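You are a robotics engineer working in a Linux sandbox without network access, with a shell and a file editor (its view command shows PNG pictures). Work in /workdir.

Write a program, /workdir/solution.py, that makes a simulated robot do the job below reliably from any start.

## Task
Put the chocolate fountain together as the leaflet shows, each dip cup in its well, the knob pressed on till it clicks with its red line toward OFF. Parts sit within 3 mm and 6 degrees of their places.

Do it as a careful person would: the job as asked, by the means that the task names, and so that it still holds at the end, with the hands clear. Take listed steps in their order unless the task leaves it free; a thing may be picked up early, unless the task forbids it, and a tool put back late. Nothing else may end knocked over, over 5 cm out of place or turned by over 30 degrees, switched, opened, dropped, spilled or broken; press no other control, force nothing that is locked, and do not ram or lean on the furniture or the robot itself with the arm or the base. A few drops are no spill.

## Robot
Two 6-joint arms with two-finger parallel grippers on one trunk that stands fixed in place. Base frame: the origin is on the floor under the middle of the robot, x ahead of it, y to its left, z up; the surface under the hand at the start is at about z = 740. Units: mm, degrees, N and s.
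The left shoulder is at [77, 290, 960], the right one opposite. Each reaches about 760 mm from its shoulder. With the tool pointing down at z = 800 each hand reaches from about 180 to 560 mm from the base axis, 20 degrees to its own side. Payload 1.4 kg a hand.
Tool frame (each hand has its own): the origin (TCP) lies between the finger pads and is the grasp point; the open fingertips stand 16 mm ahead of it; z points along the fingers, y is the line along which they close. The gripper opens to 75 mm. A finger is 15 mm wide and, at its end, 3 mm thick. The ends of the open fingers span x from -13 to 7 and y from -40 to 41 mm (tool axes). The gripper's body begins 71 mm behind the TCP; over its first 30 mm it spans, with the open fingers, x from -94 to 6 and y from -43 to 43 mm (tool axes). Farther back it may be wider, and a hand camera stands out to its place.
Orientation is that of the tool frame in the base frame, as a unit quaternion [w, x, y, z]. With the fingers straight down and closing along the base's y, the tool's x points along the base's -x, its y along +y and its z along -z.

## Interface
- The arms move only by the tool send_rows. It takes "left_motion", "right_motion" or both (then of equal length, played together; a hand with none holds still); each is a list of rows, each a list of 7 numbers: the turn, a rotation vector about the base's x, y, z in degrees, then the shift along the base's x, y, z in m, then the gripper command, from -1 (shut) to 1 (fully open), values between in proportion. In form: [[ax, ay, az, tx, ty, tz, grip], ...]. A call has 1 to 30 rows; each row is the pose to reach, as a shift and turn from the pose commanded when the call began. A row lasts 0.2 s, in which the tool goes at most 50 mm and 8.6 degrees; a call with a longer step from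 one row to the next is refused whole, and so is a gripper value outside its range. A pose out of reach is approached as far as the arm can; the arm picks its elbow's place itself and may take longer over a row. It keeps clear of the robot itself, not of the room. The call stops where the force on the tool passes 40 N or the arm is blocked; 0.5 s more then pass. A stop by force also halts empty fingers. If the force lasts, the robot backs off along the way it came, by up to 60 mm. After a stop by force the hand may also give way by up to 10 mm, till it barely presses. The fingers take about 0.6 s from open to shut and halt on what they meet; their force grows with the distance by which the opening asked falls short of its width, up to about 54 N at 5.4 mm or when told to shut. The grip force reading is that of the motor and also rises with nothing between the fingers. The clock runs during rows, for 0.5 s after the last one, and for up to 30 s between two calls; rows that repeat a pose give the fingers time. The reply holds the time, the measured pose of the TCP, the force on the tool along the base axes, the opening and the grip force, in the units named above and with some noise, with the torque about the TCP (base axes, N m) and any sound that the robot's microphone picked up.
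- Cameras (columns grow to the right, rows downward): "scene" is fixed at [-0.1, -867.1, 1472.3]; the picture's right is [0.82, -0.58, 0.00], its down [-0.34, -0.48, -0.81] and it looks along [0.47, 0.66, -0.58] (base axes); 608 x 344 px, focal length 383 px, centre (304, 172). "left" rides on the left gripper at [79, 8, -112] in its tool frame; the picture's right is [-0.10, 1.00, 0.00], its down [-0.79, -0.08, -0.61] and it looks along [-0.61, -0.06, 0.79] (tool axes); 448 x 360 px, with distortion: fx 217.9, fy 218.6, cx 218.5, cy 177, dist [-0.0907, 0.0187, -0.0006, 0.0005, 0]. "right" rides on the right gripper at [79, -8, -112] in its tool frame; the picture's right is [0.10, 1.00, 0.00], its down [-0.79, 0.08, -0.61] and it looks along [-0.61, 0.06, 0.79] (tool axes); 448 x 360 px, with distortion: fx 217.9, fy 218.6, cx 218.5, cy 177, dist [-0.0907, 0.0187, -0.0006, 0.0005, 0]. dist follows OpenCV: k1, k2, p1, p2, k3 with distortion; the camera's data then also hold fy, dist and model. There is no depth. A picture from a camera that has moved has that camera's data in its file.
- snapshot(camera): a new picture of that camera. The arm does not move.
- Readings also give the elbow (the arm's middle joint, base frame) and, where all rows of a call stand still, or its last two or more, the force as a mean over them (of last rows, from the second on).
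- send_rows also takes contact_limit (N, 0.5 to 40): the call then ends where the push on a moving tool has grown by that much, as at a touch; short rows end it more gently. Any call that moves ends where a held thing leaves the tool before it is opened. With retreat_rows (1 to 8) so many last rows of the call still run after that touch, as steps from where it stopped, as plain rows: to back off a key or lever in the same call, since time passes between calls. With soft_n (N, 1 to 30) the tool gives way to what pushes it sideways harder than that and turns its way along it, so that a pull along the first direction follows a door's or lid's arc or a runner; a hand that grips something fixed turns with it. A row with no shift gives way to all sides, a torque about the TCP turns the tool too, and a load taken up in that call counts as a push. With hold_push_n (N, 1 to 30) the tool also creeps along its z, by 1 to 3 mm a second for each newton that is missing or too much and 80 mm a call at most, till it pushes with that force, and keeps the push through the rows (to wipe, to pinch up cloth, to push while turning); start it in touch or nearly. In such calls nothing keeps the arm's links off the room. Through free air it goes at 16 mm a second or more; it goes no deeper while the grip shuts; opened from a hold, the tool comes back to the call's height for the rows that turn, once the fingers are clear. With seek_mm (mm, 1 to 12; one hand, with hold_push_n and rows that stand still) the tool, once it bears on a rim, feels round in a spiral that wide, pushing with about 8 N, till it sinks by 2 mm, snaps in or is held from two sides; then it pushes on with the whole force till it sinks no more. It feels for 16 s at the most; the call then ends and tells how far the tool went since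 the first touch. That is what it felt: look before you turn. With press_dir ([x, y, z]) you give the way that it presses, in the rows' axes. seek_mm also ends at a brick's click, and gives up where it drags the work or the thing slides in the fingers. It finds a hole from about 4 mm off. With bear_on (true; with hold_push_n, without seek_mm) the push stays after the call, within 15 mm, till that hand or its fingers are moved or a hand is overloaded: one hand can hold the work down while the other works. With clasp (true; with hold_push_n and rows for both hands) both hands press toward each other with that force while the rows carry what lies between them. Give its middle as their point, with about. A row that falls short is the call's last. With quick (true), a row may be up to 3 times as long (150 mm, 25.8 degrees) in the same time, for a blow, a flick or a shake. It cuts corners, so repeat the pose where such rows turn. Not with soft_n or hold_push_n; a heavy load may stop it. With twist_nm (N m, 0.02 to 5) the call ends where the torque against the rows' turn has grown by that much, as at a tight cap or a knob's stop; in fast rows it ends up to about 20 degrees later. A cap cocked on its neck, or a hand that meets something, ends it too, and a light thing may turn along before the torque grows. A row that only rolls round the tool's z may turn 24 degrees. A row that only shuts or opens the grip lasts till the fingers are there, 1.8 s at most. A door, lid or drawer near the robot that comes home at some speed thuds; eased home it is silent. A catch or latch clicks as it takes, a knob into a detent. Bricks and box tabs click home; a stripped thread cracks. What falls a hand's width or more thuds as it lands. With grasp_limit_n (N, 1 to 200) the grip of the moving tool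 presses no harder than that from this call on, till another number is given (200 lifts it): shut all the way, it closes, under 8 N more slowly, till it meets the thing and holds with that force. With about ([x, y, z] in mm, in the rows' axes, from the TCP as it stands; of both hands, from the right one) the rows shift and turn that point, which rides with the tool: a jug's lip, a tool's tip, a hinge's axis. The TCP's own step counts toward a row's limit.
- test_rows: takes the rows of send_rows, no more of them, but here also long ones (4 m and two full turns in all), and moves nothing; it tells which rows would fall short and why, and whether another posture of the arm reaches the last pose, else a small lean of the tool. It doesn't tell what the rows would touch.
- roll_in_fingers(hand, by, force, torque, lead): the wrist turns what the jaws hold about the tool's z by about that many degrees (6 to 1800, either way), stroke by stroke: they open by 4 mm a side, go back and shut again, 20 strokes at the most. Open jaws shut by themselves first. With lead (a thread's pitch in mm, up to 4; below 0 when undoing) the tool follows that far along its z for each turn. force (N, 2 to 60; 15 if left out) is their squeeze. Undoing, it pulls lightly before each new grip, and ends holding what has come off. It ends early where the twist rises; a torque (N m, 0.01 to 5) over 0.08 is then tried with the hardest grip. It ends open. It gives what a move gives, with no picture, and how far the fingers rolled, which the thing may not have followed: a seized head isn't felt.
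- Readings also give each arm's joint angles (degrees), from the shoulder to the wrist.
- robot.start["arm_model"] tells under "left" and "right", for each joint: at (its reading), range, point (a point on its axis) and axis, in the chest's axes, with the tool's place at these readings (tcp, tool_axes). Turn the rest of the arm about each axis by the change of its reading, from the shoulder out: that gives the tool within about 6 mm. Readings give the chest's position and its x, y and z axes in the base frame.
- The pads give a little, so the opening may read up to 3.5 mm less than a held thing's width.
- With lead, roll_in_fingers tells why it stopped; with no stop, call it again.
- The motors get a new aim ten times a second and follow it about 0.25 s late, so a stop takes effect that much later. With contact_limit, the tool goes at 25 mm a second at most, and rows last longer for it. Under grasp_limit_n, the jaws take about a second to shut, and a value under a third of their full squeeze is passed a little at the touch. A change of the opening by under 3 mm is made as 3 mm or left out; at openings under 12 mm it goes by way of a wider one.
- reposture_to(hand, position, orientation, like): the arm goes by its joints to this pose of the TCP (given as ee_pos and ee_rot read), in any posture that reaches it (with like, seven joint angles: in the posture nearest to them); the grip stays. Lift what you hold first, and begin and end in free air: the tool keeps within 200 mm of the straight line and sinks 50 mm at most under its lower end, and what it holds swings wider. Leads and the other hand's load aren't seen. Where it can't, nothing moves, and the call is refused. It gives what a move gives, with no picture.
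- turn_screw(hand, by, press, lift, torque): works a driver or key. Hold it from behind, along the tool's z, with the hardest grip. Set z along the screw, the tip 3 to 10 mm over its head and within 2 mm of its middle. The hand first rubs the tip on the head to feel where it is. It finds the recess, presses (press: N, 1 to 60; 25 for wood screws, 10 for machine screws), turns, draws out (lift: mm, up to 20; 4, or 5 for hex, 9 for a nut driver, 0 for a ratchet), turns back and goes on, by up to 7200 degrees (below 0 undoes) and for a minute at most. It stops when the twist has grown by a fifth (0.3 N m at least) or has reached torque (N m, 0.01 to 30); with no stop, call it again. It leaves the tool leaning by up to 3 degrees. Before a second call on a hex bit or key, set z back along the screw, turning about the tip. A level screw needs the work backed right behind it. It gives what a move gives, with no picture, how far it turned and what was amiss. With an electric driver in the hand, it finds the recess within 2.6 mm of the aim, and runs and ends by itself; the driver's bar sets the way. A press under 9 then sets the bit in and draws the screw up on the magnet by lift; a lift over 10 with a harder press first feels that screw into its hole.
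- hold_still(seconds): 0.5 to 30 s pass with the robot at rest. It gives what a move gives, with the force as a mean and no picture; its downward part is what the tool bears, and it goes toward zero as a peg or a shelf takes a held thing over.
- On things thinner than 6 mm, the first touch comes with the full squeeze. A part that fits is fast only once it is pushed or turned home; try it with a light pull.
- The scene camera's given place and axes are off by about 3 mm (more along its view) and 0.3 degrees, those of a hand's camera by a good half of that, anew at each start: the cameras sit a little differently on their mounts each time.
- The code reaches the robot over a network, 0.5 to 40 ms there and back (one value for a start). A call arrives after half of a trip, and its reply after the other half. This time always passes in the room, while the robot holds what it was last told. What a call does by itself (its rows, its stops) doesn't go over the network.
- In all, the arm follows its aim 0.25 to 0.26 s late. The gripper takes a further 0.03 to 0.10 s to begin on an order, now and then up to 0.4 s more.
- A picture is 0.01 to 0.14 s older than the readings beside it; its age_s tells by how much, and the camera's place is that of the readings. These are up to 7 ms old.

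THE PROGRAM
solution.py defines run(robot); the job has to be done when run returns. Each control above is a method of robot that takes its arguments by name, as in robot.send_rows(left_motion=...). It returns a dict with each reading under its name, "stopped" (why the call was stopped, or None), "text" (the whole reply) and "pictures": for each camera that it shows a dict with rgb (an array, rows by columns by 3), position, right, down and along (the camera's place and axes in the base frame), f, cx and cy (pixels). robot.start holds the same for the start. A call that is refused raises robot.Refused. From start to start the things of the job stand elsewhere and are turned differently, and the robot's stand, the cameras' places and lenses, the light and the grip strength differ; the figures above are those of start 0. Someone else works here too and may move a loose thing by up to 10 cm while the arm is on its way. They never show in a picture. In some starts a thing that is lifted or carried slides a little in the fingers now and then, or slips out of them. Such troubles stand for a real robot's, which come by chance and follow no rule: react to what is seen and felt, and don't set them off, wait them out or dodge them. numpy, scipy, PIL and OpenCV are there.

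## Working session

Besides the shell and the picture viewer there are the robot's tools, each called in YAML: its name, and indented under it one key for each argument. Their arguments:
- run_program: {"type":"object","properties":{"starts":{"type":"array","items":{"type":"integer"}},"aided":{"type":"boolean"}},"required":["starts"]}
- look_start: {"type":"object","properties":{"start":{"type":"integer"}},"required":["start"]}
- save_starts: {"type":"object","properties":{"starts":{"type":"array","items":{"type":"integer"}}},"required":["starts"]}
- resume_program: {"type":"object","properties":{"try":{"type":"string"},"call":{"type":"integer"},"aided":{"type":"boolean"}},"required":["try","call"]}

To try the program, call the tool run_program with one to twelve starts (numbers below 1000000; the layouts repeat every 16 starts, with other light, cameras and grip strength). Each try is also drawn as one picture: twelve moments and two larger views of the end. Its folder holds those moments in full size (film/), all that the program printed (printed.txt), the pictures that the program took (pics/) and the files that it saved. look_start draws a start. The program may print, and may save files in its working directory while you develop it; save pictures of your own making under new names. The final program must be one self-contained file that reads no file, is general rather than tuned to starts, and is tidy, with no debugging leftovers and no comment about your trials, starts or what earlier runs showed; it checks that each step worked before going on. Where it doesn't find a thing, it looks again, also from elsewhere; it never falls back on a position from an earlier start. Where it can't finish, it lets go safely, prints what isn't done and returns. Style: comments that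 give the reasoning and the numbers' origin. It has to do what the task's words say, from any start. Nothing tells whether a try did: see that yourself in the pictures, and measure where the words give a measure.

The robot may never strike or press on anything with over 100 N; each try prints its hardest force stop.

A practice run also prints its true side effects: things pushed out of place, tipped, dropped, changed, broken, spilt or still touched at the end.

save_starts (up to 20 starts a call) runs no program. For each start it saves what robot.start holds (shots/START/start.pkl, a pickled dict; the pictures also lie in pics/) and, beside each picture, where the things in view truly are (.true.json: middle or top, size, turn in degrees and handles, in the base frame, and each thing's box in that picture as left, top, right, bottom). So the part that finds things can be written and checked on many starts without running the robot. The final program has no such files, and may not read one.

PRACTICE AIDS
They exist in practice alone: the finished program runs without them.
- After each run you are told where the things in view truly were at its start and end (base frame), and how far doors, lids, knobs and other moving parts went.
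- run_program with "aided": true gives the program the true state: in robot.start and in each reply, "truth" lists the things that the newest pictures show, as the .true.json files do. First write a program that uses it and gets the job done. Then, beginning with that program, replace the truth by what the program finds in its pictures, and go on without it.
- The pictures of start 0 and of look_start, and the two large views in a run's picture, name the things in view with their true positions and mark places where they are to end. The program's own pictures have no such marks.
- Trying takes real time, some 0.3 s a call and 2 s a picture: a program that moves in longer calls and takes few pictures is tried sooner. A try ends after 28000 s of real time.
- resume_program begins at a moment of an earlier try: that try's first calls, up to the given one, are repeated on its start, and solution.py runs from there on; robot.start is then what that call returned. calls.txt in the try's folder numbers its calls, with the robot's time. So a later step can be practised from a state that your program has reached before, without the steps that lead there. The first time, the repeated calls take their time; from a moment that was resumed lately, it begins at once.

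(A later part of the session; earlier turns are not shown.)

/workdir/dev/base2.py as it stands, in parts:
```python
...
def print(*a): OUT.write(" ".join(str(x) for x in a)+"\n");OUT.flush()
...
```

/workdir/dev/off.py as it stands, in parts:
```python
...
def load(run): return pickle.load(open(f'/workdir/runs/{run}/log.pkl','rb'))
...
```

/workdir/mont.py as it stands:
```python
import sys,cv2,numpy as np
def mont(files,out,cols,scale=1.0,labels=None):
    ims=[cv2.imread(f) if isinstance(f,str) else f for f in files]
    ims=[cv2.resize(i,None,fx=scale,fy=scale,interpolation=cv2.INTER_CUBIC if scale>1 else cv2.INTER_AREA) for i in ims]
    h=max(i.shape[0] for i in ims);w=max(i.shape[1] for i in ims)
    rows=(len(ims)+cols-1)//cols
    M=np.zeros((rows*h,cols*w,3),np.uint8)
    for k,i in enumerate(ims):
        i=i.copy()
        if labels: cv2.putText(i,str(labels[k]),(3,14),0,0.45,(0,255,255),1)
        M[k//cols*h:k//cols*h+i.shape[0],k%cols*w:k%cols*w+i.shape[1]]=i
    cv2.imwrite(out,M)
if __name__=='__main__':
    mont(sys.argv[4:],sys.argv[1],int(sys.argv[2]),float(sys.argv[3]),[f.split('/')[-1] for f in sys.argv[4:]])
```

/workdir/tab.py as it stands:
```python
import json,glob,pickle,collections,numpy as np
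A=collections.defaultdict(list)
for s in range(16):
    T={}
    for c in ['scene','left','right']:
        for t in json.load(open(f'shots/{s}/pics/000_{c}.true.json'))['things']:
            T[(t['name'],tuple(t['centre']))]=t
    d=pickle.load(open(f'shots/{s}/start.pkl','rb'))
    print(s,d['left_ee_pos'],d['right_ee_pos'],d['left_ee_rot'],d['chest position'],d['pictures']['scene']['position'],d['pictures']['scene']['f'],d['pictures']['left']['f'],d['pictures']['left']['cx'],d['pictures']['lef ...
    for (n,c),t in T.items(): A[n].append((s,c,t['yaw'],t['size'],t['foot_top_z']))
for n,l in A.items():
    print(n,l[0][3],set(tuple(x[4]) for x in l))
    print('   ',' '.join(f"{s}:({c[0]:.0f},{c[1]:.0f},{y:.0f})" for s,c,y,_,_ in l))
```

```bash
cd /workdir/dev; cat base2.py; cat e5.py; cat off.py; cat fake.py
```

```text
import pickle
OUT=open("out.txt","w")
def print(*a): OUT.write(" ".join(str(x) for x in a)+"\n");OUT.flush()
np.set_printoptions(precision=2,suppress=True,linewidth=200)
STATE={};LOG=[]
def quat(q): return Rotation.from_quat([q[1],q[2],q[3],q[0]]).as_matrix()
class A:
    def __init__(s,robot,side):
        s.r=robot;s.side=side;STATE['last']=robot.start;s.g=1.;s.ch=Chain([60,300 if side=='left' else -300,960]);s.aim=s.read()
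    def read(s): return Pose(STATE['last'][s.side+'_ee_pos'],quat(STATE['last'][s.side+'_ee_rot']))
    def polar(s,r,az,z,tilt,roll=0): return Pose(s.ch.foot*[1,1,0]+about_z(az)@[r,0,z],tool_axes(az+roll,tilt))
    def rows(s,T,g=None,joint=True,step=45,hold=1):
        if g is not None:s.g=g
        if joint:
            q0,q1=s.ch.solve(s.aim),s.ch.solve(T);assert s.ch.margin(q1)>0,q1
            path=lambda t:s.ch.pose(q0+t*(q1-q0))
        else:
            tw=s.aim.twist_to(T);path=lambda t:s.aim.twisted(tw*t)
        n=1
        while True:
            P=[path(i/n) for i in range(n+1)];d=np.array([a.twist_to(b) for a,b in zip(P,P[1:])])
            if np.linalg.norm(d[:,:3],axis=1).max()<step and np.linalg.norm(d[:,3:],axis=1).max()<8:break
            n+=1
        P=P[1:]+[T]*hold
        return [[float(x) for x in (*t[3:],*t[:3]/1000,s.g)] for t in map(s.aim.twist_to,P)]
    def move(s,T,g=None,joint=True,step=45,hold=1,**k):
        r=s.r.send_rows(**{s.side+'_motion':s.rows(T,g,joint,step,hold)},**k);s.aim=T;STATE['last']=r
        ex=[l for l in r['text'].split('\n') if not l.startswith(('left_','right_','chest','clock')) and 'allow a turn' not in l]
        print(s.side[0],T.p,'e',T.twist_to(s.read())[:3],'dq',s.ch.solve(s.read())-s.ch.solve(T),'F',r[s.side+'_force'],'gap',r[s.side+'_finger_gap'],r[s.side+'_gripper_force'],r['stopped'] or '',ex or '')
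        if r['stopped']: s.aim=s.read()
        return r
def both(L,R,TL,TR,g=None):
    a,b=L.rows(TL,g),R.rows(TR,g);n=max(len(a),len(b));a+=[a[-1]]*(n-len(a));b+=[b[-1]]*(n-len(b))
    STATE['last']=L.r.send_rows(left_motion=a,right_motion=b);L.aim=TL;R.aim=TR
def snap(robot,cam,tag=''):
    r=robot.snapshot(camera=cam)
    LOG.append(dict(tag=tag,cam=cam,pic=r['pictures'][cam],truth=r.get('truth'),read={k:v for k,v in STATE['last'].items() if k not in('pictures','truth','text','arm_model')}))
    return r
def save(): pickle.dump(LOG,open('log.pkl','wb'))
def run(robot):
    L=A(robot,'left');R=A(robot,'right')
    LOG.append(dict(tag='start',cam='scene',pic=robot.start['pictures']['scene'],truth=robot.start.get('truth'),read={}))
    for r,z,t,azs in [(270,1020,5,[-50,-5,40]),(440,1050,25,[30,-5,-40])]:
        for a,b in zip(azs,azs[::-1]):
            both(L,R,L.polar(r,a,z,t),R.polar(r,-b,z,t),-0.85)
            snap(robot,'left','survey');snap(robot,'right','survey')
    both(L,R,L.polar(440,-35,1080,50),R.polar(440,-35,1080,50));snap(robot,'left','far')
    both(L,R,L.polar(440,10,1080,50),R.polar(440,-10,1080,50));snap(robot,'left','far');snap(robot,'right','far')
    both(L,R,L.polar(440,35,1080,50),R.polar(440,35,1080,50));snap(robot,'right','far')
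    snap(robot,'scene','end')
    save()
import sys,pickle,numpy as np,cv2
sys.path.insert(0,'/workdir')
from mont import mont
from scipy.spatial.transform import Rotation as Rot
def load(run): return pickle.load(open(f'/workdir/runs/{run}/log.pkl','rb'))
def quat(q): return Rot.from_quat([q[1],q[2],q[3],q[0]]).as_matrix()
class Cam:
    def __init__(s,pic):
        s.p=np.array(pic['position'],float)
        M=np.array([pic['right'],pic['down'],pic['along']],float).T
        u,_,v=np.linalg.svd(M);s.R=u@v
        s.fx=pic['f'];s.fy=pic.get('fy',pic['f']);s.cx=pic["cx"]-.5;s.cy=pic["cy"]-.5;s.d=np.array(pic.get('dist',[0]*5),float)
        s.rgb=pic['rgb']
    def proj(s,P):
        c=(np.asarray(P,float)-s.p)@s.R
        z=np.maximum(c[...,2],1e-3);x=c[...,0]/z;y=c[...,1]/z
        r2=np.minimum(x*x+y*y,4);k1,k2,p1,p2,k3=s.d
        g=1+r2*(k1+r2*(k2+r2*k3))
        return np.stack([s.fx*(x*g+2*p1*x*y+p2*(r2+2*x*x))+s.cx,s.fy*(y*g+p1*(r2+2*y*y)+2*p2*x*y)+s.cy],-1)
    def ray(s,uv):
        uv=np.asarray(uv,float)
        K=np.array([[s.fx,0,s.cx],[0,s.fy,s.cy],[0,0,1]])
        n=cv2.undistortPointsIter(uv.reshape(-1,1,2),K,s.d,None,None,(3,30,1e-9)).reshape(uv.shape)
        d=np.concatenate([n,np.ones(n.shape[:-1]+(1,))],-1)@s.R.T
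        return d/np.linalg.norm(d,axis=-1,keepdims=True)
def circ(c,r,z,n=48):
    a=np.linspace(0,2*np.pi,n,endpoint=False)
    return np.stack([c[0]+r*np.cos(a),c[1]+r*np.sin(a),np.full(n,z)],-1)
def poly(im,uv,col,sc=1,closed=True):
    if np.abs(uv).max()<5000: cv2.polylines(im,[(((uv+.5)*sc-.5)*16).astype(np.int32)],closed,col,1,cv2.LINE_AA,4)
import sys,pickle,runpy,os,numpy as np
from scipy.spatial.transform import Rotation
os.chdir('/tmp')
class F:
    start=pickle.load(open('/workdir/shots/0/start.pkl','rb'))
    def __getattr__(s,n): return lambda **k:s.start
runpy.run_path('/workdir/solution.py')['run'](F());print('ok')
```

```bash
cd /workdir/dev; cat fit0.py fit1.py fit2.py
```

```text
from off import *
from scipy.optimize import least_squares
from scipy.ndimage import map_coordinates
def prep(c):
    if not hasattr(c,'L'):
        c.L=cv2.GaussianBlur(np.log(c.rgb.astype(np.float32)+120)*2,(0,0),0.7)
    return c
def sample(img,uv):
    sh=uv.shape[:-1]
    u=uv.reshape(-1,sh[-1],2).astype(np.float32)
    return cv2.remap(img,u[...,0],u[...,1],cv2.INTER_CUBIC,borderMode=cv2.BORDER_REPLICATE).reshape(sh+img.shape[2:])
def inside(poly,r,z):
    poly=np.array(poly,float);res=np.zeros(r.shape,bool)
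    for (r0,z0),(r1,z1) in zip(poly,np.roll(poly,-1,0)):
        if z0!=z1: res^=((z0>z)!=(z1>z))&(r<r0+(z-z0)*(r1-r0)/(z1-z0))
    return res
def ringpts(r,z,a,c=(0,0)):
    return np.stack([c[0]+r*np.cos(a),c[1]+r*np.sin(a),z+0*a],-1),np.stack([-np.sin(a),np.cos(a),0*a],-1)
def wallpts(w,eye,n=6):
    (r0,z0),(r1,z1)=w;k=(r1-r0)/(z1-z0);d=np.hypot(*eye[:2]);a0=np.arctan2(eye[1],eye[0])
    cs=np.clip((r0+k*(eye[2]-z0))/d,-1,1);P=[];T=[]
    t=(np.arange(n)+.5)/n
    for sg in (1,-1):
        a=a0+sg*np.arccos(cs);u=np.array([np.cos(a),np.sin(a),0])
        A=u*r0+[0,0,z0];B=u*r1+[0,0,z1]
        P.append(A+t[:,None]*(B-A));T.append(np.tile((B-A)/np.linalg.norm(B-A),(n,1)))
    return np.concatenate(P),np.concatenate(T),abs(cs)<.98
def lathe(m,eye):
    P=[];T=[];ok=[]
    for r,z in m['rings']:
        n=m.get('n',40);p,t=ringpts(r,z,np.linspace(0,2*np.pi,n,endpoint=False));P.append(p);T.append(t);ok.append(np.ones(n,bool))
    for w in m['walls']:
        p,t,o=wallpts(w,eye);P.append(p);T.append(t);ok.append(np.full(len(p),o))
    return np.concatenate(P),np.concatenate(T),np.concatenate(ok)
def hidden(poly,P,eye):
    d=eye-P;d/=np.linalg.norm(d,axis=1,keepdims=True)
    s=np.r_[2,3.5,5,7,np.arange(9,90,2.)]
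    Q=P[:,None]+d[:,None]*s[None,:,None]
    return inside(poly,np.hypot(Q[...,0],Q[...,1])+0.0,Q[...,2]).any(1)
def measure(c,P,T,k):
    uv=c.proj(P);t=c.proj(P+0.3*T)-uv;t/=np.linalg.norm(t,axis=1,keepdims=True)+1e-9;n=np.stack([-t[:,1],t[:,0]],1)
    s=np.arange(-k-.5,k+.51,.25)
    pr=sample(c.L,uv[:,None]+n[:,None]*s[None,:,None])
    g=np.linalg.norm(pr[:,4:]-pr[:,:-4],axis=-1);s=s[2:-2]
    pk=np.zeros_like(g);pk[:,1:-1]=np.where((g[:,1:-1]>=g[:,:-2])&(g[:,1:-1]>g[:,2:]),g[:,1:-1],0)
    j=(pk*np.exp(-.5*(s/(.6*k))**2)).argmax(1);i=np.arange(len(j));j=np.clip(j,1,len(s)-2)
    a,b,cc=g[i,j-1],g[i,j],g[i,j+1];off=s[j]+.25*np.clip(.5*(a-cc)/np.minimum(a-2*b+cc,-1e-9),-1,1)
    inim=(uv[:,0]>3)&(uv[:,0]<c.L.shape[1]-4)&(uv[:,1]>3)&(uv[:,1]<c.L.shape[0]-4)
    return uv+n*off[:,None],n,np.clip((pk[i,j]-.03)/.12,0,1)*inim
import copy
def moved(c,x,about):
    d=copy.copy(c);Q=Rot.from_rotvec(np.radians(x[3:6])).as_matrix()
    d.R=Q@c.R;d.p=Q@(c.p-about)+about+x[:3];return d
def tube(h,p,z0=0): # p: outer, spigot, bore, spigot height
    ro,rs,rb,hs=p[:4]
    return dict(poly=[(rb,0),(ro-.3,0),(ro-.3,h-hs-.3),(rs-.3,h-hs-.3),(rs-.3,h-.3),(rb+.3,h-.3)],rings=[(rb,h),(rs,h-p[4]),(rs,h-hs),(ro,h-hs),(ro,z0)],walls=[((ro,z0),(ro,h-hs)),((rs,h-hs),(rs,h-1))])
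def tier(R,p):
    m=tube(32,p,p[5]);m['rings'].append((R,p[6]));m['poly']=[(p[2],0),(R-1,0),(20,p[5]-.5)]+m['poly'][2:];return m
def basin(p):
    m=tube(58,p,p[5]);m['rings']+=[(75.5,p[6]),(p[7],p[6])];m['poly']=[(p[2],0),(55,0),(74.5,p[6]-.5),(p[7]+1,p[6]-.5),(54,2),(20.5,2)]+m['poly'][2:];return m
def cup(p):
    ro,ri,rb,zf=p
    return dict(poly=[(0,0),(rb-.3,0),(ro-.3,45.7),(ri+.3,45.7),(rb-1.5,zf-.3),(0,zf-.3)],rings=[(ro,46),(ri,46),(rb,0)],walls=[((rb,0),(ro,46))])
def knob(p):
    return dict(poly=[(0,0),(p[1]-.3,0),(p[0]-.3,p[2]-.3),(0,p[2]-.3)],rings=[(p[0],p[2]),(p[1],0)],walls=[((p[1],0),(p[0],p[2]))])
def crown(p):
    ri,rl,zl,rh,zf,rf,rm=p
    return dict(poly=[(rh+.3,zf-3),(17,zf-3),(17,0),(rl-.3,0),(rl-.3,zl),(rm-.3,zl+.3),(26.7,25.7),(ri+.3,25.7),(rf+.3,zf-.3),(rh+.3,zf-.3)],rings=[(27,26),(ri,26),(rl,0),(rh,zf),(rf,zf),(rm,zl)],walls=[((rl,0),(rl,zl-3)),((rm,zl),(27,26))])
def fitshape(entries,fn,p0,ps,base):
    cams=[prep(Cam(e['pic'])) for e in entries];N=len(cams)
    about=base+[0,0,20]
    X=np.zeros((N,6));p0=np.array(p0,float);p=p0.copy();ps=np.array(ps,float)
    m=fn(p)
    for i,c in enumerate(cams):
        P,T,ok=lathe(m,c.p-base);ok&=~hidden(m['poly'],P,c.p-base);P=P[ok]+base;T=T[ok]
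        gx=cv2.Sobel(c.L,-1,1,0);gy=cv2.Sobel(c.L,-1,0,1)
        D=np.stack(np.meshgrid(np.arange(-18,18.1,1),np.arange(-18,18.1,1),[-8,-4,0,4,8]),-1).reshape(-1,3)@c.R.T
        uv=c.proj(P);t=c.proj(P+.3*T)-uv;t/=np.linalg.norm(t,axis=1,keepdims=True)
        U=c.proj(P[None]-D[:,None])
        sc=np.minimum(np.linalg.norm(sample(gx,U)*-t[None,:,1,None]+sample(gy,U)*t[None,:,0,None],axis=-1),1.5).mean(1)
        X[i,:3]=D[sc.argmax()]
    for k in [3,3,2,2,1.5,1.5,1.5]:
        obs=[];m=fn(p)
        for i,c in enumerate(cams):
            d=moved(c,X[i],about);P,T,ok=lathe(m,d.p-base);ok&=~hidden(m['poly'],P,d.p-base)
            uv,n,w=measure(d,P+base,T,k);obs.append((uv,n,w*ok,d.p-base))
        def res(v):
            m=fn(v[:len(p)]);Y=v[len(p):].reshape(N,6);r=[(v[:len(p)]-p0)/ps*.5,(Y/[15,15,15,3,3,1]).ravel()*.5]
            for i,c in enumerate(cams):
                d=moved(c,Y[i],about);P,_,_=lathe(m,obs[i][3]);r.append(((d.proj(P+base)-obs[i][0])*obs[i][1]).sum(1)*obs[i][2])
            return np.concatenate(r)
        v=least_squares(res,np.r_[p,X.ravel()],loss='soft_l1',f_scale=.5,max_nfev=8).x;p=v[:len(p)];X=v[len(p):].reshape(N,6)
    ims=[];m=fn(p)
    for i,c in enumerate(cams):
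        d=moved(c,X[i],about);P,T,ok=lathe(m,d.p-base);ok&=~hidden(m['poly'],P,d.p-base)
        uv=d.proj(P[ok]+base);lo=uv.min(0);hi=uv.max(0);ce=(lo+hi)/2;sz=(hi-lo).max()*1.2;S=300/sz
        M=np.array([[-S,0,150+S*ce[0]],[0,-S,150+S*ce[1]]]);im=cv2.warpAffine((255*(c.rgb[...,::-1]/255.)**.7).astype(np.uint8),M,(300,300),flags=cv2.INTER_CUBIC)
        for q in uv@M[:,:2].T+M[:,2]: cv2.circle(im,tuple(np.round(q).astype(int)),1,(0,0,255),-1)
        ims.append(im)
    return p,X,ims
if __name__=='__main__':
    L=load('005_start0');T={t['name']:t for t in L[20]['truth']+L[6]['truth']};allims=[]
    T['short tower sleeve']=dict(centre=[338,-97])
    for name,fn,p0,ps in [
      ('short tower sleeve',lambda p:tube(30,p),[21,16,12.5,8,1],[.02,2,2,2,1]),
      ('long tower sleeve',lambda p:tube(44,p),[21,16,12.5,8,1],[.02,2,2,2,1]),
      ('medium fountain tier',lambda p:tier(46,p),[21,16,12.5,8,1,12,1],[1,2,2,2,1,3,1]),
      ('small fountain tier',lambda p:tier(36,p),[21,16,12.5,8,1,12,1],[1,2,2,2,1,3,1]),
      ('large fountain tier',lambda p:tier(56,p),[21,16,12.5,8,1,12,1],[1,2,2,2,1,3,1]),
      ('fountain basin',basin,[21,16,12.5,8,1,3,30,71],[1,2,2,2,1,3,6,2]),
      ('yellow dip cup',cup,[24,21.5,20,3],[.02,2,2,1]),
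      ('control knob',knob,[11,11.5,17.5],[1,.02,.3]),
      ('fountain crown',crown,[24,21,12,6,16,18,24],[2,2,3,2,4,3,3])]:
        p,X,ims=fitshape([e for e in L if e['tag']==name],fn,p0,ps,np.array(T[name]['centre'][:2]+[740.]))
        print(name,p.round(2));print(X.round(1).tolist());allims+=ims
    mont(allims,'../v/a.png',6)
from fit0 import *
TP=[21,16.4,12.2,7.2,0.2]
SH={'short tower sleeve':tube(30,TP),'long tower sleeve':tube(44,TP),'medium fountain tier':tier(46,TP+[10.7,1.6]),'small fountain tier':tier(36,TP+[10.7,1.6]),'large fountain tier':tier(56,TP+[10.7,1.6]),
 'fountain basin':basin(TP+[2.6,33,71.1]),'dip cup':cup([24,22.3,20.15,3]),'control knob':knob([10.8,11.3,17.5]),'fountain crown':crown([25,21,15,6.5,16,18,26.5])}
for m in SH.values(): m['n']=24
def shape(n): return SH.get('dip cup' if 'cup' in n else n)
def gripmask(side):
    m=np.zeros((360,448),np.uint8)
    P=np.array([(161,142),(172,150),(172,270),(218,270),(218,245),(270,245),(268,138),(280,134),(310,180),(365,212),(398,255),(370,305),(350,360),(95,360),(62,255),(100,205)])
    if side=='right':P=np.c_[437-P[:,0],P[:,1]]
    cv2.fillPoly(m,[P.astype(np.int32)],1);return m
def free(mask,uv):
    u=np.round(uv).astype(int);ok=(u[...,0]>=0)&(u[...,0]<448)&(u[...,1]>=0)&(u[...,1]<360)
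    return ok&(mask[np.clip(u[...,1],0,359),np.clip(u[...,0],0,447)]==0)
def objpts(m,base,c,mask):
    P,T,ok=lathe(m,c.p-base);ok&=~hidden(m['poly'],P,c.p-base);P=P[ok]+base;T=T[ok]
    ok=free(mask,c.proj(P))&((P-c.p)@c.R[:,2]>30)
    return P[ok],T[ok],ok.mean()
def coarse(c,objs,mask,tcp):
    gx=cv2.Sobel(c.L,-1,1,0);gy=cv2.Sobel(c.L,-1,0,1)
    D=np.stack(np.meshgrid(np.arange(-24,24.1,1),np.arange(-24,24.1,1)),-1).reshape(-1,2);C=[]
    for m,base in objs:
        P,T,f=objpts(m,base,c,mask)
        if f<.6 or np.linalg.norm(base-c.p)>480: continue
        uv=c.proj(P);t=c.proj(P+.3*T)-uv;t/=np.linalg.norm(t,axis=1,keepdims=True);U=uv[None]+D[:,None]
        sc=(np.minimum(np.linalg.norm(sample(gx,U)*-t[None,:,1,None]+sample(gy,U)*t[None,:,0,None],axis=-1),1.5)*free(mask,U)).mean(1)
        C.append((P.mean(0),c.proj(P.mean(0))+D[sc.argmax()],sc.max()))
    if len(C)<3:return None
    def res(x):
        d=moved(c,x,tcp);return np.r_[(d.proj(np.array([a[0] for a in C]))-np.array([a[1] for a in C])).ravel(),x/[6,6,6,3,3,3]]
    x=least_squares(res,np.zeros(6),loss='soft_l1',f_scale=2).x
    return least_squares(res,x,loss='cauchy',f_scale=1.5).x
def refine(c,x,ptsfn,tcp,ks=(4,3,2,1.5,1.5)):
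    for k in ks:
        d=moved(c,x,tcp);P,T=ptsfn(d);uv,n,w=measure(d,P,T,k)
        def res(x): return np.r_[((moved(c,x,tcp).proj(P)-uv)*n).sum(1)*w,x/[20,20,20,6,6,6]]
        o=least_squares(res,x,loss='cauchy',f_scale=.5);x=o.x
    r=o.fun[:-6];return x,np.sqrt(np.diag(np.linalg.inv(o.jac.T@o.jac)))*.5,np.median(np.abs(r[w>.5])),(w>.5).sum()
if __name__=='__main__':
  for run in ['004_start0','004_start4']:
    L=load(run);Tr={(t['name'],tuple(t['centre'])):t for e in L for t in e['truth']}
    objs=[(shape(n),np.array([c[0],c[1],740.])) for n,c in Tr if shape(n)]
    out={}
    for i,e in enumerate(L):
        c=prep(Cam(e['pic']));mask=gripmask(e['cam']);tcp=np.array(e['read'][e['cam']+'_ee_pos'])
        x=coarse(c,objs,mask,tcp)
        if x is None: continue
        def pf(d):
            o=[objpts(m,b,d,mask) for m,b in objs if np.linalg.norm(b-d.p)<520];return np.concatenate([a[0] for a in o]),np.concatenate([a[1] for a in o])
        x,sd,med,n=refine(c,x,pf,tcp);out[i]=x
        print(i,e['cam'][0],np.round(e['read'][e['cam']+'_joint angles']).astype(int)[[0,1,3,4,5,6]],x[:3].round(1),x[3:].round(2),'sd %.1f %.2f med %.2f'%(sd[:3].max(),sd[3:].max(),med),n)
    pickle.dump(out,open(run+'_x.pkl','wb'))
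from fit1 import *
def seg(A,B,n):
    A=np.array(A,float);B=np.array(B,float);t=(np.arange(n)+.5)/n
    return A+t[:,None]*(B-A),np.tile((B-A)/np.linalg.norm(B-A),(n,1))
def housing(p):
    rh,zs,rt,zt,rs,rb,zb0,zb1=p
    return dict(poly=[(0,20),(rh-.4,20),(rh-.4,zs),(rt-.4,zt-.4),(rs-.4,zt-.4),(rs-.4,73.6),(rb+.4,73.6),(rb+.4,50),(0,50)],rings=[(rb,74),(rs,74),(rs,zt),(rt,zt),(rh,zs),(rh,zb0),(rh,zb1)],walls=[((rh,zb0-5),(rh,zs))],n=32)
def basepts(p,eye):
    h,wx,wy,wr,wc,hx,sx,sz=p[:8];m=housing(p[8:16]);P=[];T=[];ok=[]
    def add(a,o): P.append(a[0]);T.append(a[1]);ok.append(np.broadcast_to(o,len(a[0])))
    C=[(85,160),(-85,160),(-85,-160),(85,-160)]
    for (x0,y0),(x1,y1) in zip(C,C[1:]+C[:1]):
        n=int(np.hypot(x1-x0,y1-y0)/10);out=np.array([y1-y0,x0-x1]);face=(eye[:2]-[x0,y0])@out>0
        add(seg((x0,y0,h),(x1,y1,h),n),True);add(seg((x0,y0,0),(x1,y1,0),n),face)
    for a in (1,-1):
        for b in (1,-1): add(ringpts(wr,h,np.linspace(0,2*np.pi,24,endpoint=False),(wc+a*wx,b*wy)),True)
    q,t,o=lathe(m,eye-[hx,0,0]);add((q+[hx,0,0],t),o)
    add(ringpts(m['rings'][4][0],h,np.linspace(0,2*np.pi,24,endpoint=False),(hx,0)),True)
    P=np.concatenate(P);return P,np.concatenate(T),np.concatenate(ok)&~hidden(m['poly'],P-[hx,0,0],eye-[hx,0,0])
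def Rz(a): return Rot.from_euler('z',a,degrees=True).as_matrix()
if __name__=='__main__':
    ims=[]
    run='004_start4';L=load(run);X=pickle.load(open(run+'_x.pkl','rb'))
    for i,h in [(35,28),(37,28),(31,28),(37,66)]:
        e=L[i];c=moved(Cam(e['pic']),X[i],np.array(e['read'][e['cam']+'_ee_pos']))
        U,V=np.meshgrid(np.arange(120,-120,-.4),np.arange(190,-190,-.4),indexing='ij')
        uv=c.proj(np.stack([U,V,U*0+h],-1)@Rz(-3).T+[511,-24,740]).astype(np.float32)
        im=cv2.remap(c.rgb[...,::-1],uv[...,0],uv[...,1],cv2.INTER_CUBIC);im=(255*(im/255.)**.6).astype(np.uint8)
        im[::50,::5]=(0,255,255);im[::5,25::50]=(0,255,255);im[300]=255;im[:,475]=255
        ims.append(im)
    mont(ims,'../v/a.png',2,.9)
```

```bash
cd /workdir/dev; cat fit5.py; cat ../mont.py; python3 ../tab.py | head -60
```

```text
from fit4 import *
def design2(K,e,prev,mode):
    D,sd,t,R=design(K,e,prev,mode);q=np.array(e['read'][e['cam']+'_joint angles'])[IDX];_,_,P,A=K.fk(q)
    cols=[D];sd=list(sd)
    if 'L' in mode or 'T' in mode:
        Q=np.eye(3)
        for j in range(6):
            if 'L' in mode: cols.append(np.r_[Q,np.zeros((3,3))]);sd+=[2]*3
            if 'T' in mode: cols.append(np.r_[np.radians(np.cross(Q.T,t-P[j])).T,Q]);sd+=[.7]*3
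            Q=Rot.from_rotvec(A[j]*np.radians(q[j]-K.q0[j])).as_matrix()@Q
    if 'w' in mode: cols.append(np.eye(6));sd+=[5]*3+[3]*3
    if 'h' in mode:
        J=D[:,:6];cols+=[J*np.sin(np.radians(2*q)),J*np.cos(np.radians(2*q))];sd+=[.5]*12
    return np.concatenate(cols,1),np.array(sd)
for run in ['004_start0','004_start4']:
    L=load(run);XX,INF=pickle.load(open(run+'_xx.pkl','rb'));st=pickle.load(open(f'../shots/{run[9:]}/start.pkl','rb'))
    for side in ['left','right']:
        K=Kin(st['arm_model'][side]);ii=[i for i,e in enumerate(L) if e['cam']==side and np.linalg.eigvalsh(INF[i])[0]>.4 and i%24]
        for mode in ['','w','gw','gL','gT','gLT','gLTb','gLTh','gLTw']:
            D=[design2(K,L[i],L[i-1],mode) for i in ii];sd=D[0][1]
            Ws=[np.linalg.inv(np.linalg.inv(INF[i])*.5+np.diag(np.array([.3]*3+[.08]*3)**2)) for i in ii];w=np.ones(len(ii))
            for it in range(5):
                H=np.diag(1/sd**2);g=0
                for i,d,W,k in zip(ii,D,Ws,w):H=H+k*d[0].T@W@d[0];g=g+k*d[0].T@W@XX[i]
                p=np.linalg.solve(H,g);r=np.array([XX[i]-d[0]@p for i,d in zip(ii,D)]);chi=np.array([a@W@a for a,W in zip(r,Ws)]);w=1/(1+chi/40)
            print(run,side,mode.ljust(5),'chi med %.1f'%np.median(chi),(np.median(np.abs(r),0)*1.48).round(2))
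            if mode=='gLT' and run=='004_start4':
                for i,a,c in zip(ii,r,chi):print('   ',i,np.round(L[i]['read'][side+'_joint angles']).astype(int)[IDX],a.round(1),int(c))
import sys,cv2,numpy as np
def mont(files,out,cols,scale=1.0,labels=None):
    ims=[cv2.imread(f) if isinstance(f,str) else f for f in files]
    ims=[cv2.resize(i,None,fx=scale,fy=scale,interpolation=cv2.INTER_CUBIC if scale>1 else cv2.INTER_AREA) for i in ims]
    h=max(i.shape[0] for i in ims);w=max(i.shape[1] for i in ims)
    rows=(len(ims)+cols-1)//cols
    M=np.zeros((rows*h,cols*w,3),np.uint8)
    for k,i in enumerate(ims):
        i=i.copy()
        if labels: cv2.putText(i,str(labels[k]),(3,14),0,0.45,(0,255,255),1)
        M[k//cols*h:k//cols*h+i.shape[0],k%cols*w:k%cols*w+i.shape[1]]=i
    cv2.imwrite(out,M)
if __name__=='__main__':
    mont(sys.argv[4:],sys.argv[1],int(sys.argv[2]),float(sys.argv[3]),[f.split('/')[-1] for f in sys.argv[4:]])Traceback (most recent call last):
  File "/workdir/dev/../tab.py", line 6, in <module>
    for t in json.load(open(f'shots/{s}/pics/000_{c}.true.json'))['things']:
                       ~~~~^^^^^^^^^^^^^^^^^^^^^^^^^^^^^^^^^^^^^
FileNotFoundError: [Errno 2] No such file or directory: 'shots/0/pics/000_scene.true.json'
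```

```bash
cd /workdir/dev; python3 -c "
from off import *
L=load('008_start16')
mont([e['pic']['rgb'][::-1,::-1,::-1].copy() for e in L[1:17]],'../v/a.png',4,1,[e['cam']+' '+e['tag'] for e in L[1:17]])
print(L[3]['truth'])
"
```

```text
[{'name': 'fountain base', 'centre': [504.0, -23.0, 777.0], 'size': [320.0, 170.0, 74.0], 'yaw': -93.0, 'tilt': 0, 'foot_top_z': [740.0, 814.0]}, {'name': 'fountain basin', 'centre': [408.0, 392.0, 769.0], 'size': [151.0, 151.0, 58.0], 'yaw': -115.0, 'tilt': 0, 'foot_top_z': [740.0, 798.0]}, {'name': 'long tower sleeve', 'centre': [366.0, 130.0, 762.0], 'size': [42.0, 42.0, 44.0], 'yaw': 65.0, 'tilt': 0, 'foot_top_z': [740.0, 784.0]}, {'name': 'large fountain tier', 'centre': [644.0, 407.0, 756.0], 'size': [112.0, 112.0, 32.0], 'yaw': -152.0, 'tilt': 0, 'foot_top_z': [740.0, 772.0]}, {'name': 'short tower sleeve', 'centre': [484.0, 204.0, 755.0], 'size': [42.0, 42.0, 30.0], 'yaw': 178.0, 'tilt': 0, 'foot_top_z': [740.0, 770.0]}, {'name': 'medium fountain tier', 'centre': [325.0, -284.0, 756.0], 'size': [92.0, 92.0, 32.0], 'yaw': 108.0, 'tilt': 0, 'foot_top_z': [740.0, 772.0]}, {'name': 'short tower sleeve', 'centre': [338.0, -97.0, 755.0], 'size': [42.0, 42.0, 30.0], 'yaw': 59.0, 'tilt': 0, 'foot_top_z': [740.0, 770.0]}, {'name': 'small fountain tier', 'centre': [397.0, -472.0, 756.0], 'size': [72.0, 72.0, 32.0], 'yaw': -35.0, 'tilt': 0, 'foot_top_z': [740.0, 772.0]}, {'name': 'fountain auger', 'centre': [653.0, -320.0, 864.0], 'size': [22.0, 22.0, 233.0], 'yaw': -113.0, 'tilt': 0, 'foot_top_z': [748.0, 981.0]}, {'name': 'fountain crown', 'centre': [401.0, 238.0, 753.0], 'size': [54.0, 54.0, 26.0], 'yaw': 143.0, 'tilt': 0, 'foot_top_z': [740.0, 766.0]}, {'name': 'pink dip cup', 'centre': [506.0, -383.0, 763.0], 'size': [50.0, 48.0, 46.0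], 'yaw': -25.0, 'tilt': 0, 'foot_top_z': [740.0, 786.0]}, {'name': 'teal dip cup', 'centre': [621.0, -531.0, 763.0], 'size': [50.0, 48.0, 46.0], 'yaw': -4.0, 'tilt': 0, 'foot_top_z': [740.0, 786.0]}, {'name': 'yellow dip cup', 'centre': [426.0, -230.0, 763.0], 'size': [50.0, 48.0, 46.0], 'yaw': 7.0, 'tilt': 0, 'foot_top_z': [740.0, 786.0]}, {'name': 'purple dip cup', 'centre': [545.0, -301.0, 763.0], 'size': [50.0, 48.0, 46.0], 'yaw': -55.0, 'tilt': 0, 'foot_top_z': [740.0, 786.0]}, {'name': 'control knob', 'centre': [342.0, -19.0, 749.0], 'size': [23.0, 23.0, 18.0], 'yaw': -53.0, 'tilt': 0, 'foot_top_z': [740.0, 757.0]}, {'name': 'auger holder', 'centre': [653.0, -320.0, 770.0], 'size': [80.0, 80.0, 60.0], 'yaw': -113.0, 'tilt': 0, 'foot_top_z': [740.0, 800.0]}]
```

View /workdir/v/a.png

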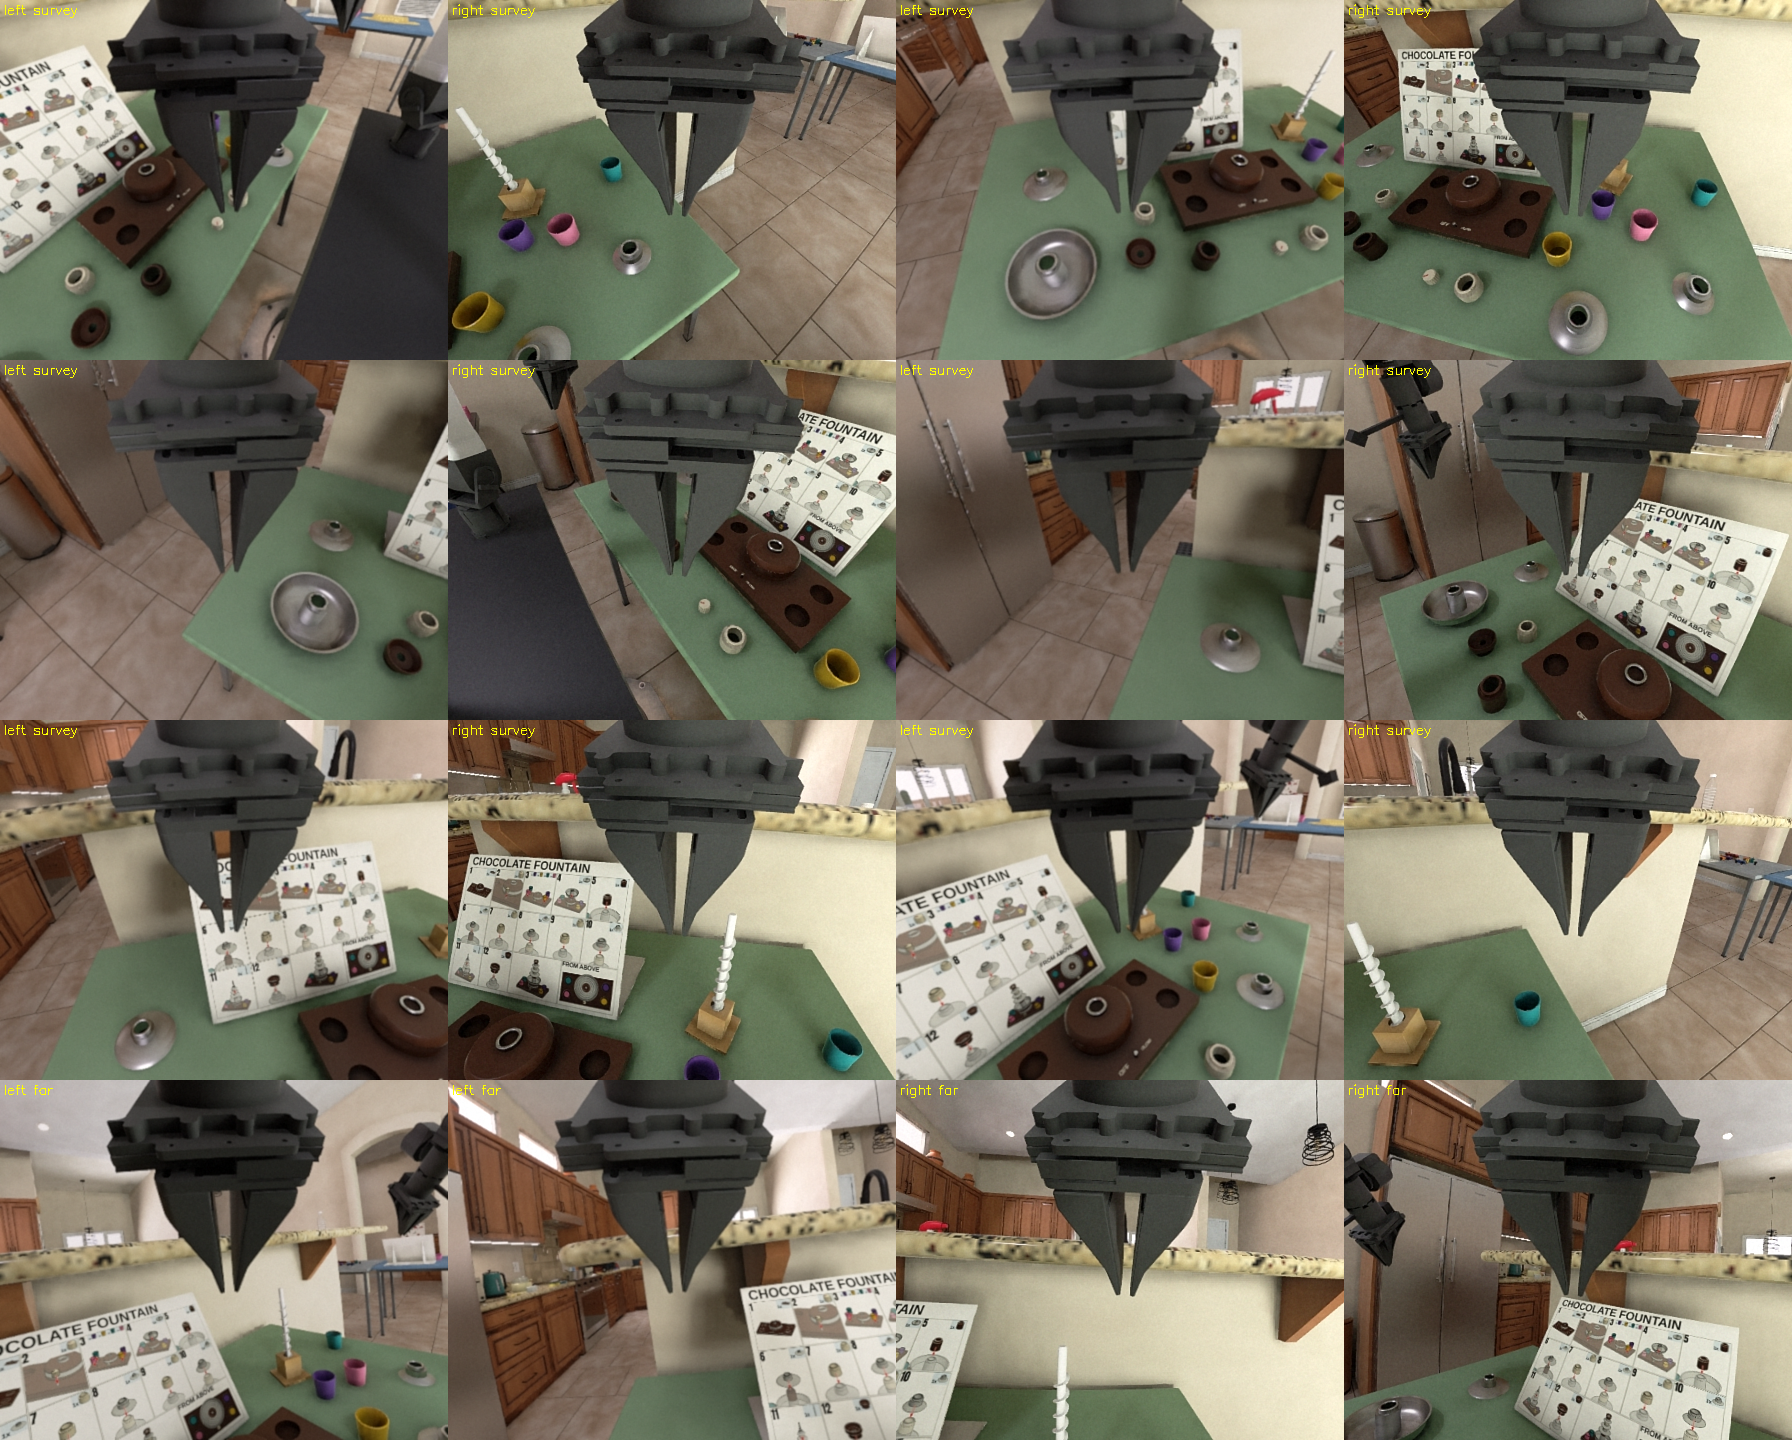

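```bash
cd /workdir; python3 tab.py | head -40; cd dev; cat > leaf.py <<'E'
from off import *
ims=[]
for s in range(16,32):
    L=load(('008' if s<28 else '009')+f'_start{s}')
    T={t['name']:t for e in L for t in e['truth']}
    if s==16: print(T.keys())
    lf=[t for n,t in T.items() if 'leaf' in n][0];print(s,lf)
E
python3 leaf.py
```

```text
0 [306.7, 132.6, 971.5] [261.6, -72.4, 971.2] [0.0, 0.0, 1.0, -0.003] [0.0, -0.0, 960.0] [-1.0000e-01 -8.6710e+02  1.4723e+03] 383.3 217.9 218.5 [-0.0907  0.0187 -0.0006  0.0005  0.    ] 16
1 [251.8, 477.7, 970.3] [272.4, -454.2, 992.0] [-0.006, -0.001, 1.0, 0.007] [0.1, 0.4, 960.2] [-548.7 1004.7 2081.4] 472.6 217.9 218.5 [-0.0907  0.0187 -0.0006  0.0005  0.    ] 16
2 [340.1, 203.5, 970.7] [279.9, -435.2, 968.4] [0.002, -0.001, 1.0, 0.003] [0.1, 0.0, 960.0] [ 131.8  833.3 1474.8] 472.6 217.9 218.5 [-0.0907  0.0187 -0.0006  0.0005  0.    ] 16
3 [319.6, 231.2, 996.7] [282.7, -435.2, 969.2] [0.001, 0.0, 1.0, -0.003] [-0.0, 0.1, 960.0] [   3.9 -464.4 1753.6] 326.8 217.9 218.5 [-0.0907  0.0187 -0.0006  0.0005  0.    ] 16
4 [313.7, 115.2, 972.0] [262.5, -461.2, 970.3] [0.001, 0.0, 1.0, -0.004] [-0.1, -0.0, 960.0] [ -68.8 1194.2 2145.6] 472.6 217.9 218.5 [-0.0907  0.0187 -0.0006  0.0005  0.    ] 15
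5 [303.0, 131.8, 973.8] [278.7, -183.9, 1027.1] [-0.008, 0.002, 1.0, 0.003] [0.0, -0.0, 959.8] [  -5.6 -753.1 1610.7] 390.5 217.9 218.5 [-0.0907  0.0187 -0.0006  0.0005  0.    ] 15
6 [315.8, 106.1, 972.8] [265.8, -458.7, 970.9] [0.0, 0.002, 1.0, -0.003] [-0.1, 0.0, 960.0] [ 194.8 -653.  1675.1] 314.9 217.9 218.5 [-0.0907  0.0187 -0.0006  0.0005  0.    ] 16
7 [310.1, 128.2, 993.0] [273.4, -447.1, 994.7] [0.004, 0.001, 1.0, 0.001] [-0.1, -0.2, 960.1] [-141.7 1066.9 2274.9] 472.6 217.9 218.5 [-0.0907  0.0187 -0.0006  0.0005  0.    ] 16
8 [299.3, 148.8, 1020.0] [280.2, -432.0, 968.3] [-0.001, 0.001, 1.0, 0.002] [-0.1, -0.1, 959.8] [ 238.5 -657.4 1669.6] 307.5 217.9 218.5 [-0.0907  0.0187 -0.0006  0.0005  0.    ] 16
9 [319.6, 96.7, 972.2] [245.3, -486.1, 970.4] [0.002, 0.002, 1.0, -0.004] [0.0, 0.1, 959.9] [-324.5  511.7 2331.7] 472.6 217.9 218.5 [-0.0907  0.0187 -0.0006  0.0005  0.    ] 15
10 [310.9, 125.9, 971.7] [272.9, -451.1, 969.8] [0.003, 0.001, 1.0, 0.001] [-0.1, -0.1, 960.0] [ 285.3 -594.6 1725.5] 332.1 217.9 218.5 [-0.0907  0.0187 -0.0006  0.0005  0.    ] 16
11 [248.4, 111.1, 1025.7] [310.0, -127.3, 971.5] [-0.002, 0.001, 1.0, -0.004] [0.0, 0.1, 960.0] [ 177.9  842.2 1480.5] 428.6 217.9 218.5 [-0.0907  0.0187 -0.0006  0.0005  0.    ] 16
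12 [300.4, 394.0, 968.9] [312.3, -282.0, 1031.0] [-0.005, -0.001, 1.0, 0.009] [-0.0, 0.1, 959.8] [ 158.9  548.3 1645. ] 352.8 217.9 218.5 [-0.0907  0.0187 -0.0006  0.0005  0.    ] 16
13 [340.7, 199.2, 971.5] [281.1, -437.0, 967.8] [0.001, 0.0, 1.0, -0.005] [0.1, -0.0, 960.1] [ 100.1 1076.8 1674.3] 472.6 217.9 218.5 [-0.0907  0.0187 -0.0006  0.0005  0.    ] 16
14 [312.3, 116.2, 971.7] [257.4, -470.2, 969.3] [0.0, 0.002, 1.0, -0.003] [-0.0, 0.0, 959.9] [-221.4 1130.6 2073.7] 472.6 217.9 218.5 [-0.0907  0.0187 -0.0006  0.0005  0.    ] 16
15 [272.0, 34.0, 972.0] [194.7, -522.5, 971.0] [0.004, 0.002, 1.0, -0.001] [-0.0, 0.0, 960.0] [   -7.2 -1199.6  1808.1] 441.5 217.9 218.5 [-0.0907  0.0187 -0.0006  0.0005  0.    ] 16
fountain base [320.0, 170.0, 74.0] {(740.0, 814.0)}
    0:(504,-23,-93) 1:(494,-15,-92) 2:(525,80,-90) 3:(498,71,-93) 4:(511,-24,-93) 5:(506,-70,-90) 6:(563,-4,91) 7:(511,23,-97) 8:(492,100,-91) 9:(505,-94,-91) 10:(500,19,-86) 11:(483,84,-90) 12:(489,-104,-92) 13:(507,32,-100) 14:(514,-26,-97) 15:(494,-165,-91)
fountain basin [151.0, 151.0, 58.0] {(740.0, 798.0)}
    0:(407,392,-115) 1:(358,434,-139) 2:(423,385,-85) 3:(384,367,-159) 4:(341,335,-64) 5:(375,205,100) 6:(493,361,122) 7:(393,420,66) 8:(404,398,-118) 9:(345,321,-94) 10:(371,361,24) 11:(315,367,-5) 12:(376,250,164) 13:(349,380,-125) 14:(391,342,-107) 15:(366,153,121)
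long tower sleeve [42.0, 42.0, 44.0] {(740.0, 784.0)}
    0:(366,131,65) 1:(565,363,-114) 2:(553,297,-106) 3:(349,193,84) 4:(496,280,61) 5:(566,150,-68) 6:(490,210,-94) 7:(713,255,-4) 8:(293,108,-96) 9:(441,164,-115) 10:(530,226,-98) 11:(530,504,-14) 12:(517,122,-78) 13:(731,255,131) 14:(564,197,-17) 15:(519,122,70)
large fountain tier [112.0, 112.0, 32.0] {(740.0, 772.0)}
    0:(643,408,-152) 1:(714,410,-30) 2:(617,441,97) 3:(579,399,-86) 4:(523,436,12) 5:(752,290,6) 6:(680,279,-180) 7:(664,402,46) 8:(664,353,10) 9:(592,268,167) 10:(628,413,-172) 11:(647,358,-27) 12:(656,259,63) 13:(544,405,-73) 14:(589,318,-105) 15:(619,221,-89)
short tower sleeve [42.0, 42.0, 30.0] {(740.0, 770.0)}
    0:(484,205,178) 0:(338,-97,59) 1:(510,208,32) 1:(324,-87,83) 2:(677,203,-1) 2:(376,-14,134) 3:(701,274,157) 3:(324,-27,-67) 4:(586,262,-94) 4:(363,-96,-159) 5:(392,362,-152) 5:(357,-174,140) 6:(424,181,13) 6:(424,-98,85) 7:(417,272,-115) 7:(334,-54,167) 8:(536,551,1) 8:(299,3,-81) 9:(358,120,61) 9:(565,-348,-68) 10:(604,263,-12) 10:(331,7,-63) 11:(459,343,32) 11:(444,-306,43) 12:(623,121,-180) 12:(336,-261,24) 13:(628,265,-76) 13:(297,-56,-33) 14:(423,192,-54) 14:(322,-36,142) 15:(681,18,47) 15:(332,-142,144)
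medium fountain tier [92.0, 92.0, 32.0] {(740.0, 772.0)}
    0:(325,-284,108) 1:(298,-221,-127) 2:(383,-154,110) 3:(327,-196,-34) 4:(393,-309,-154) 5:(330,-339,-10) 6:(420,-258,-90) 7:(367,-225,106) 8:(316,-119,68) 9:(334,-244,-172) 10:(398,-227,-140) 11:(278,-121,-95) 12:(524,-336,-93) 13:(327,-171,-176) 14:(322,-304,-39) 15:(326,-457,-25)
small fountain tier [72.0, 72.0, 32.0] {(740.0, 772.0)}
    0:(397,-471,-35) 1:(356,-360,-54) 2:(417,-274,92) 3:(371,-447,114) 4:(344,-539,-46) 5:(366,-528,140) 6:(461,-388,-179) 7:(298,-379,-134) 8:(340,-304,59) 9:(689,-502,-18) 10:(362,-371,93) 11:(265,-261,-86) 12:(344,-470,14) 13:(405,-345,8) 14:(324,-491,103) 15:(480,-399,108)
fountain auger [22.0, 22.0, 233.0] {(748.0, 981.0)}
    0:(654,-320,-113) 1:(585,-305,-90) 2:(558,-310,-102) 3:(644,-285,-102) 4:(676,-297,-84) 5:(604,-447,-104) 6:(651,-392,-88) 7:(588,-248,-93) 8:(519,-242,-90) 9:(675,-386,-80) 10:(587,-293,-88) 11:(537,-249,-99) 12:(582,-470,-92) 13:(612,-347,-92) 14:(564,-357,-86) 15:(592,-485,-98)
fountain crown [54.0, 54.0, 26.0] {(740.0, 766.0)}
    0:(401,239,143) 1:(330,92,-96) 2:(374,210,-58) 3:(283,99,-56) 4:(342,10,99) 5:(326,68,-21) 6:(349,159,-107) 7:(322,191,-96) 8:(338,232,142) 9:(470,259,-92) 10:(352,140,-79) 11:(310,200,-167) 12:(341,-113,21) 13:(345,189,4) 14:(321,183,93) 15:(325,-6,-81)
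pink dip cup [50.0, 48.0, 46.0] {(740.0, 786.0)}
    0:(506,-383,-25) 1:(463,-293,5) 2:(426,-403,83) 3:(569,-434,-94) 4:(485,-536,8) 5:(493,-421,-21) 6:(561,-387,-82) 7:(445,-371,93) 8:(438,-458,20) 9:(460,-519,63) 10:(732,-294,-168) 11:(382,-206,69) 12:(382,-596,-85) 13:(594,-191,-97) 14:(473,-358,-20) 15:(479,-647,53)
teal dip cup [50.0, 48.0, 46.0] {(740.0, 786.0)}
    0:(621,-531,-4) 1:(601,-430,-8) 2:(498,-172,85) 3:(358,-318,-104) 4:(684,-450,-164) 5:(466,-535,-168) 6:(456,-505,-2) 7:(445,-440,-84) 8:(672,-255,-142) 9:(374,-530,-69) 10:(506,-387,99) 11:(367,-282,-167) 12:(745,-422,24) 13:(621,-475,131) 14:(567,-483,-140) 15:(438,-537,-97)
yellow dip cup [50.0, 48.0, 46.0] {(740.0, 786.0)}
    0:(426,-230,7) 1:(425,-226,0) 2:(551,-409,-8) 3:(451,-237,34) 4:(511,-272,84) 5:(438,-337,-137) 6:(522,-267,-126) 7:(623,-366,-56) 8:(543,-372,-130) 9:(470,-315,-101) 10:(643,-393,79) 11:(624,-363,-66) 12:(475,-584,-1) 13:(470,-236,-92) 14:(440,-485,-67) 15:(329,-660,29)
dict_keys(['fountain base', 'fountain basin', 'long tower sleeve', 'large fountain tier', 'short tower sleeve', 'medium fountain tier', 'small fountain tier', 'fountain auger', 'fountain crown', 'pink dip cup', 'teal dip cup', 'yellow dip cup', 'purple dip cup', 'control knob', 'fountain leaflet', 'auger holder'])
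16 {'name': 'fountain leaflet', 'centre': [729.0, 72.0, 873.0], 'size': [420.0, 193.0, 265.0], 'yaw': -90.0, 'tilt': 0, 'foot_top_z': [740.0, 1005.0]}
17 {'name': 'fountain leaflet', 'centre': [775.0, 44.0, 873.0], 'size': [420.0, 193.0, 265.0], 'yaw': -84.0, 'tilt': 0, 'foot_top_z': [740.0, 1005.0]}Traceback (most recent call last):
  File "/workdir/dev/leaf.py", line 7, in <module>
    lf=[t for n,t in T.items() if 'leaf' in n][0];print(s,lf)
       ~~~~~~~~~~~~~~~~~~~~~~~~~~~~~~~~~~~~~~~^^^
IndexError: list index out of range
```

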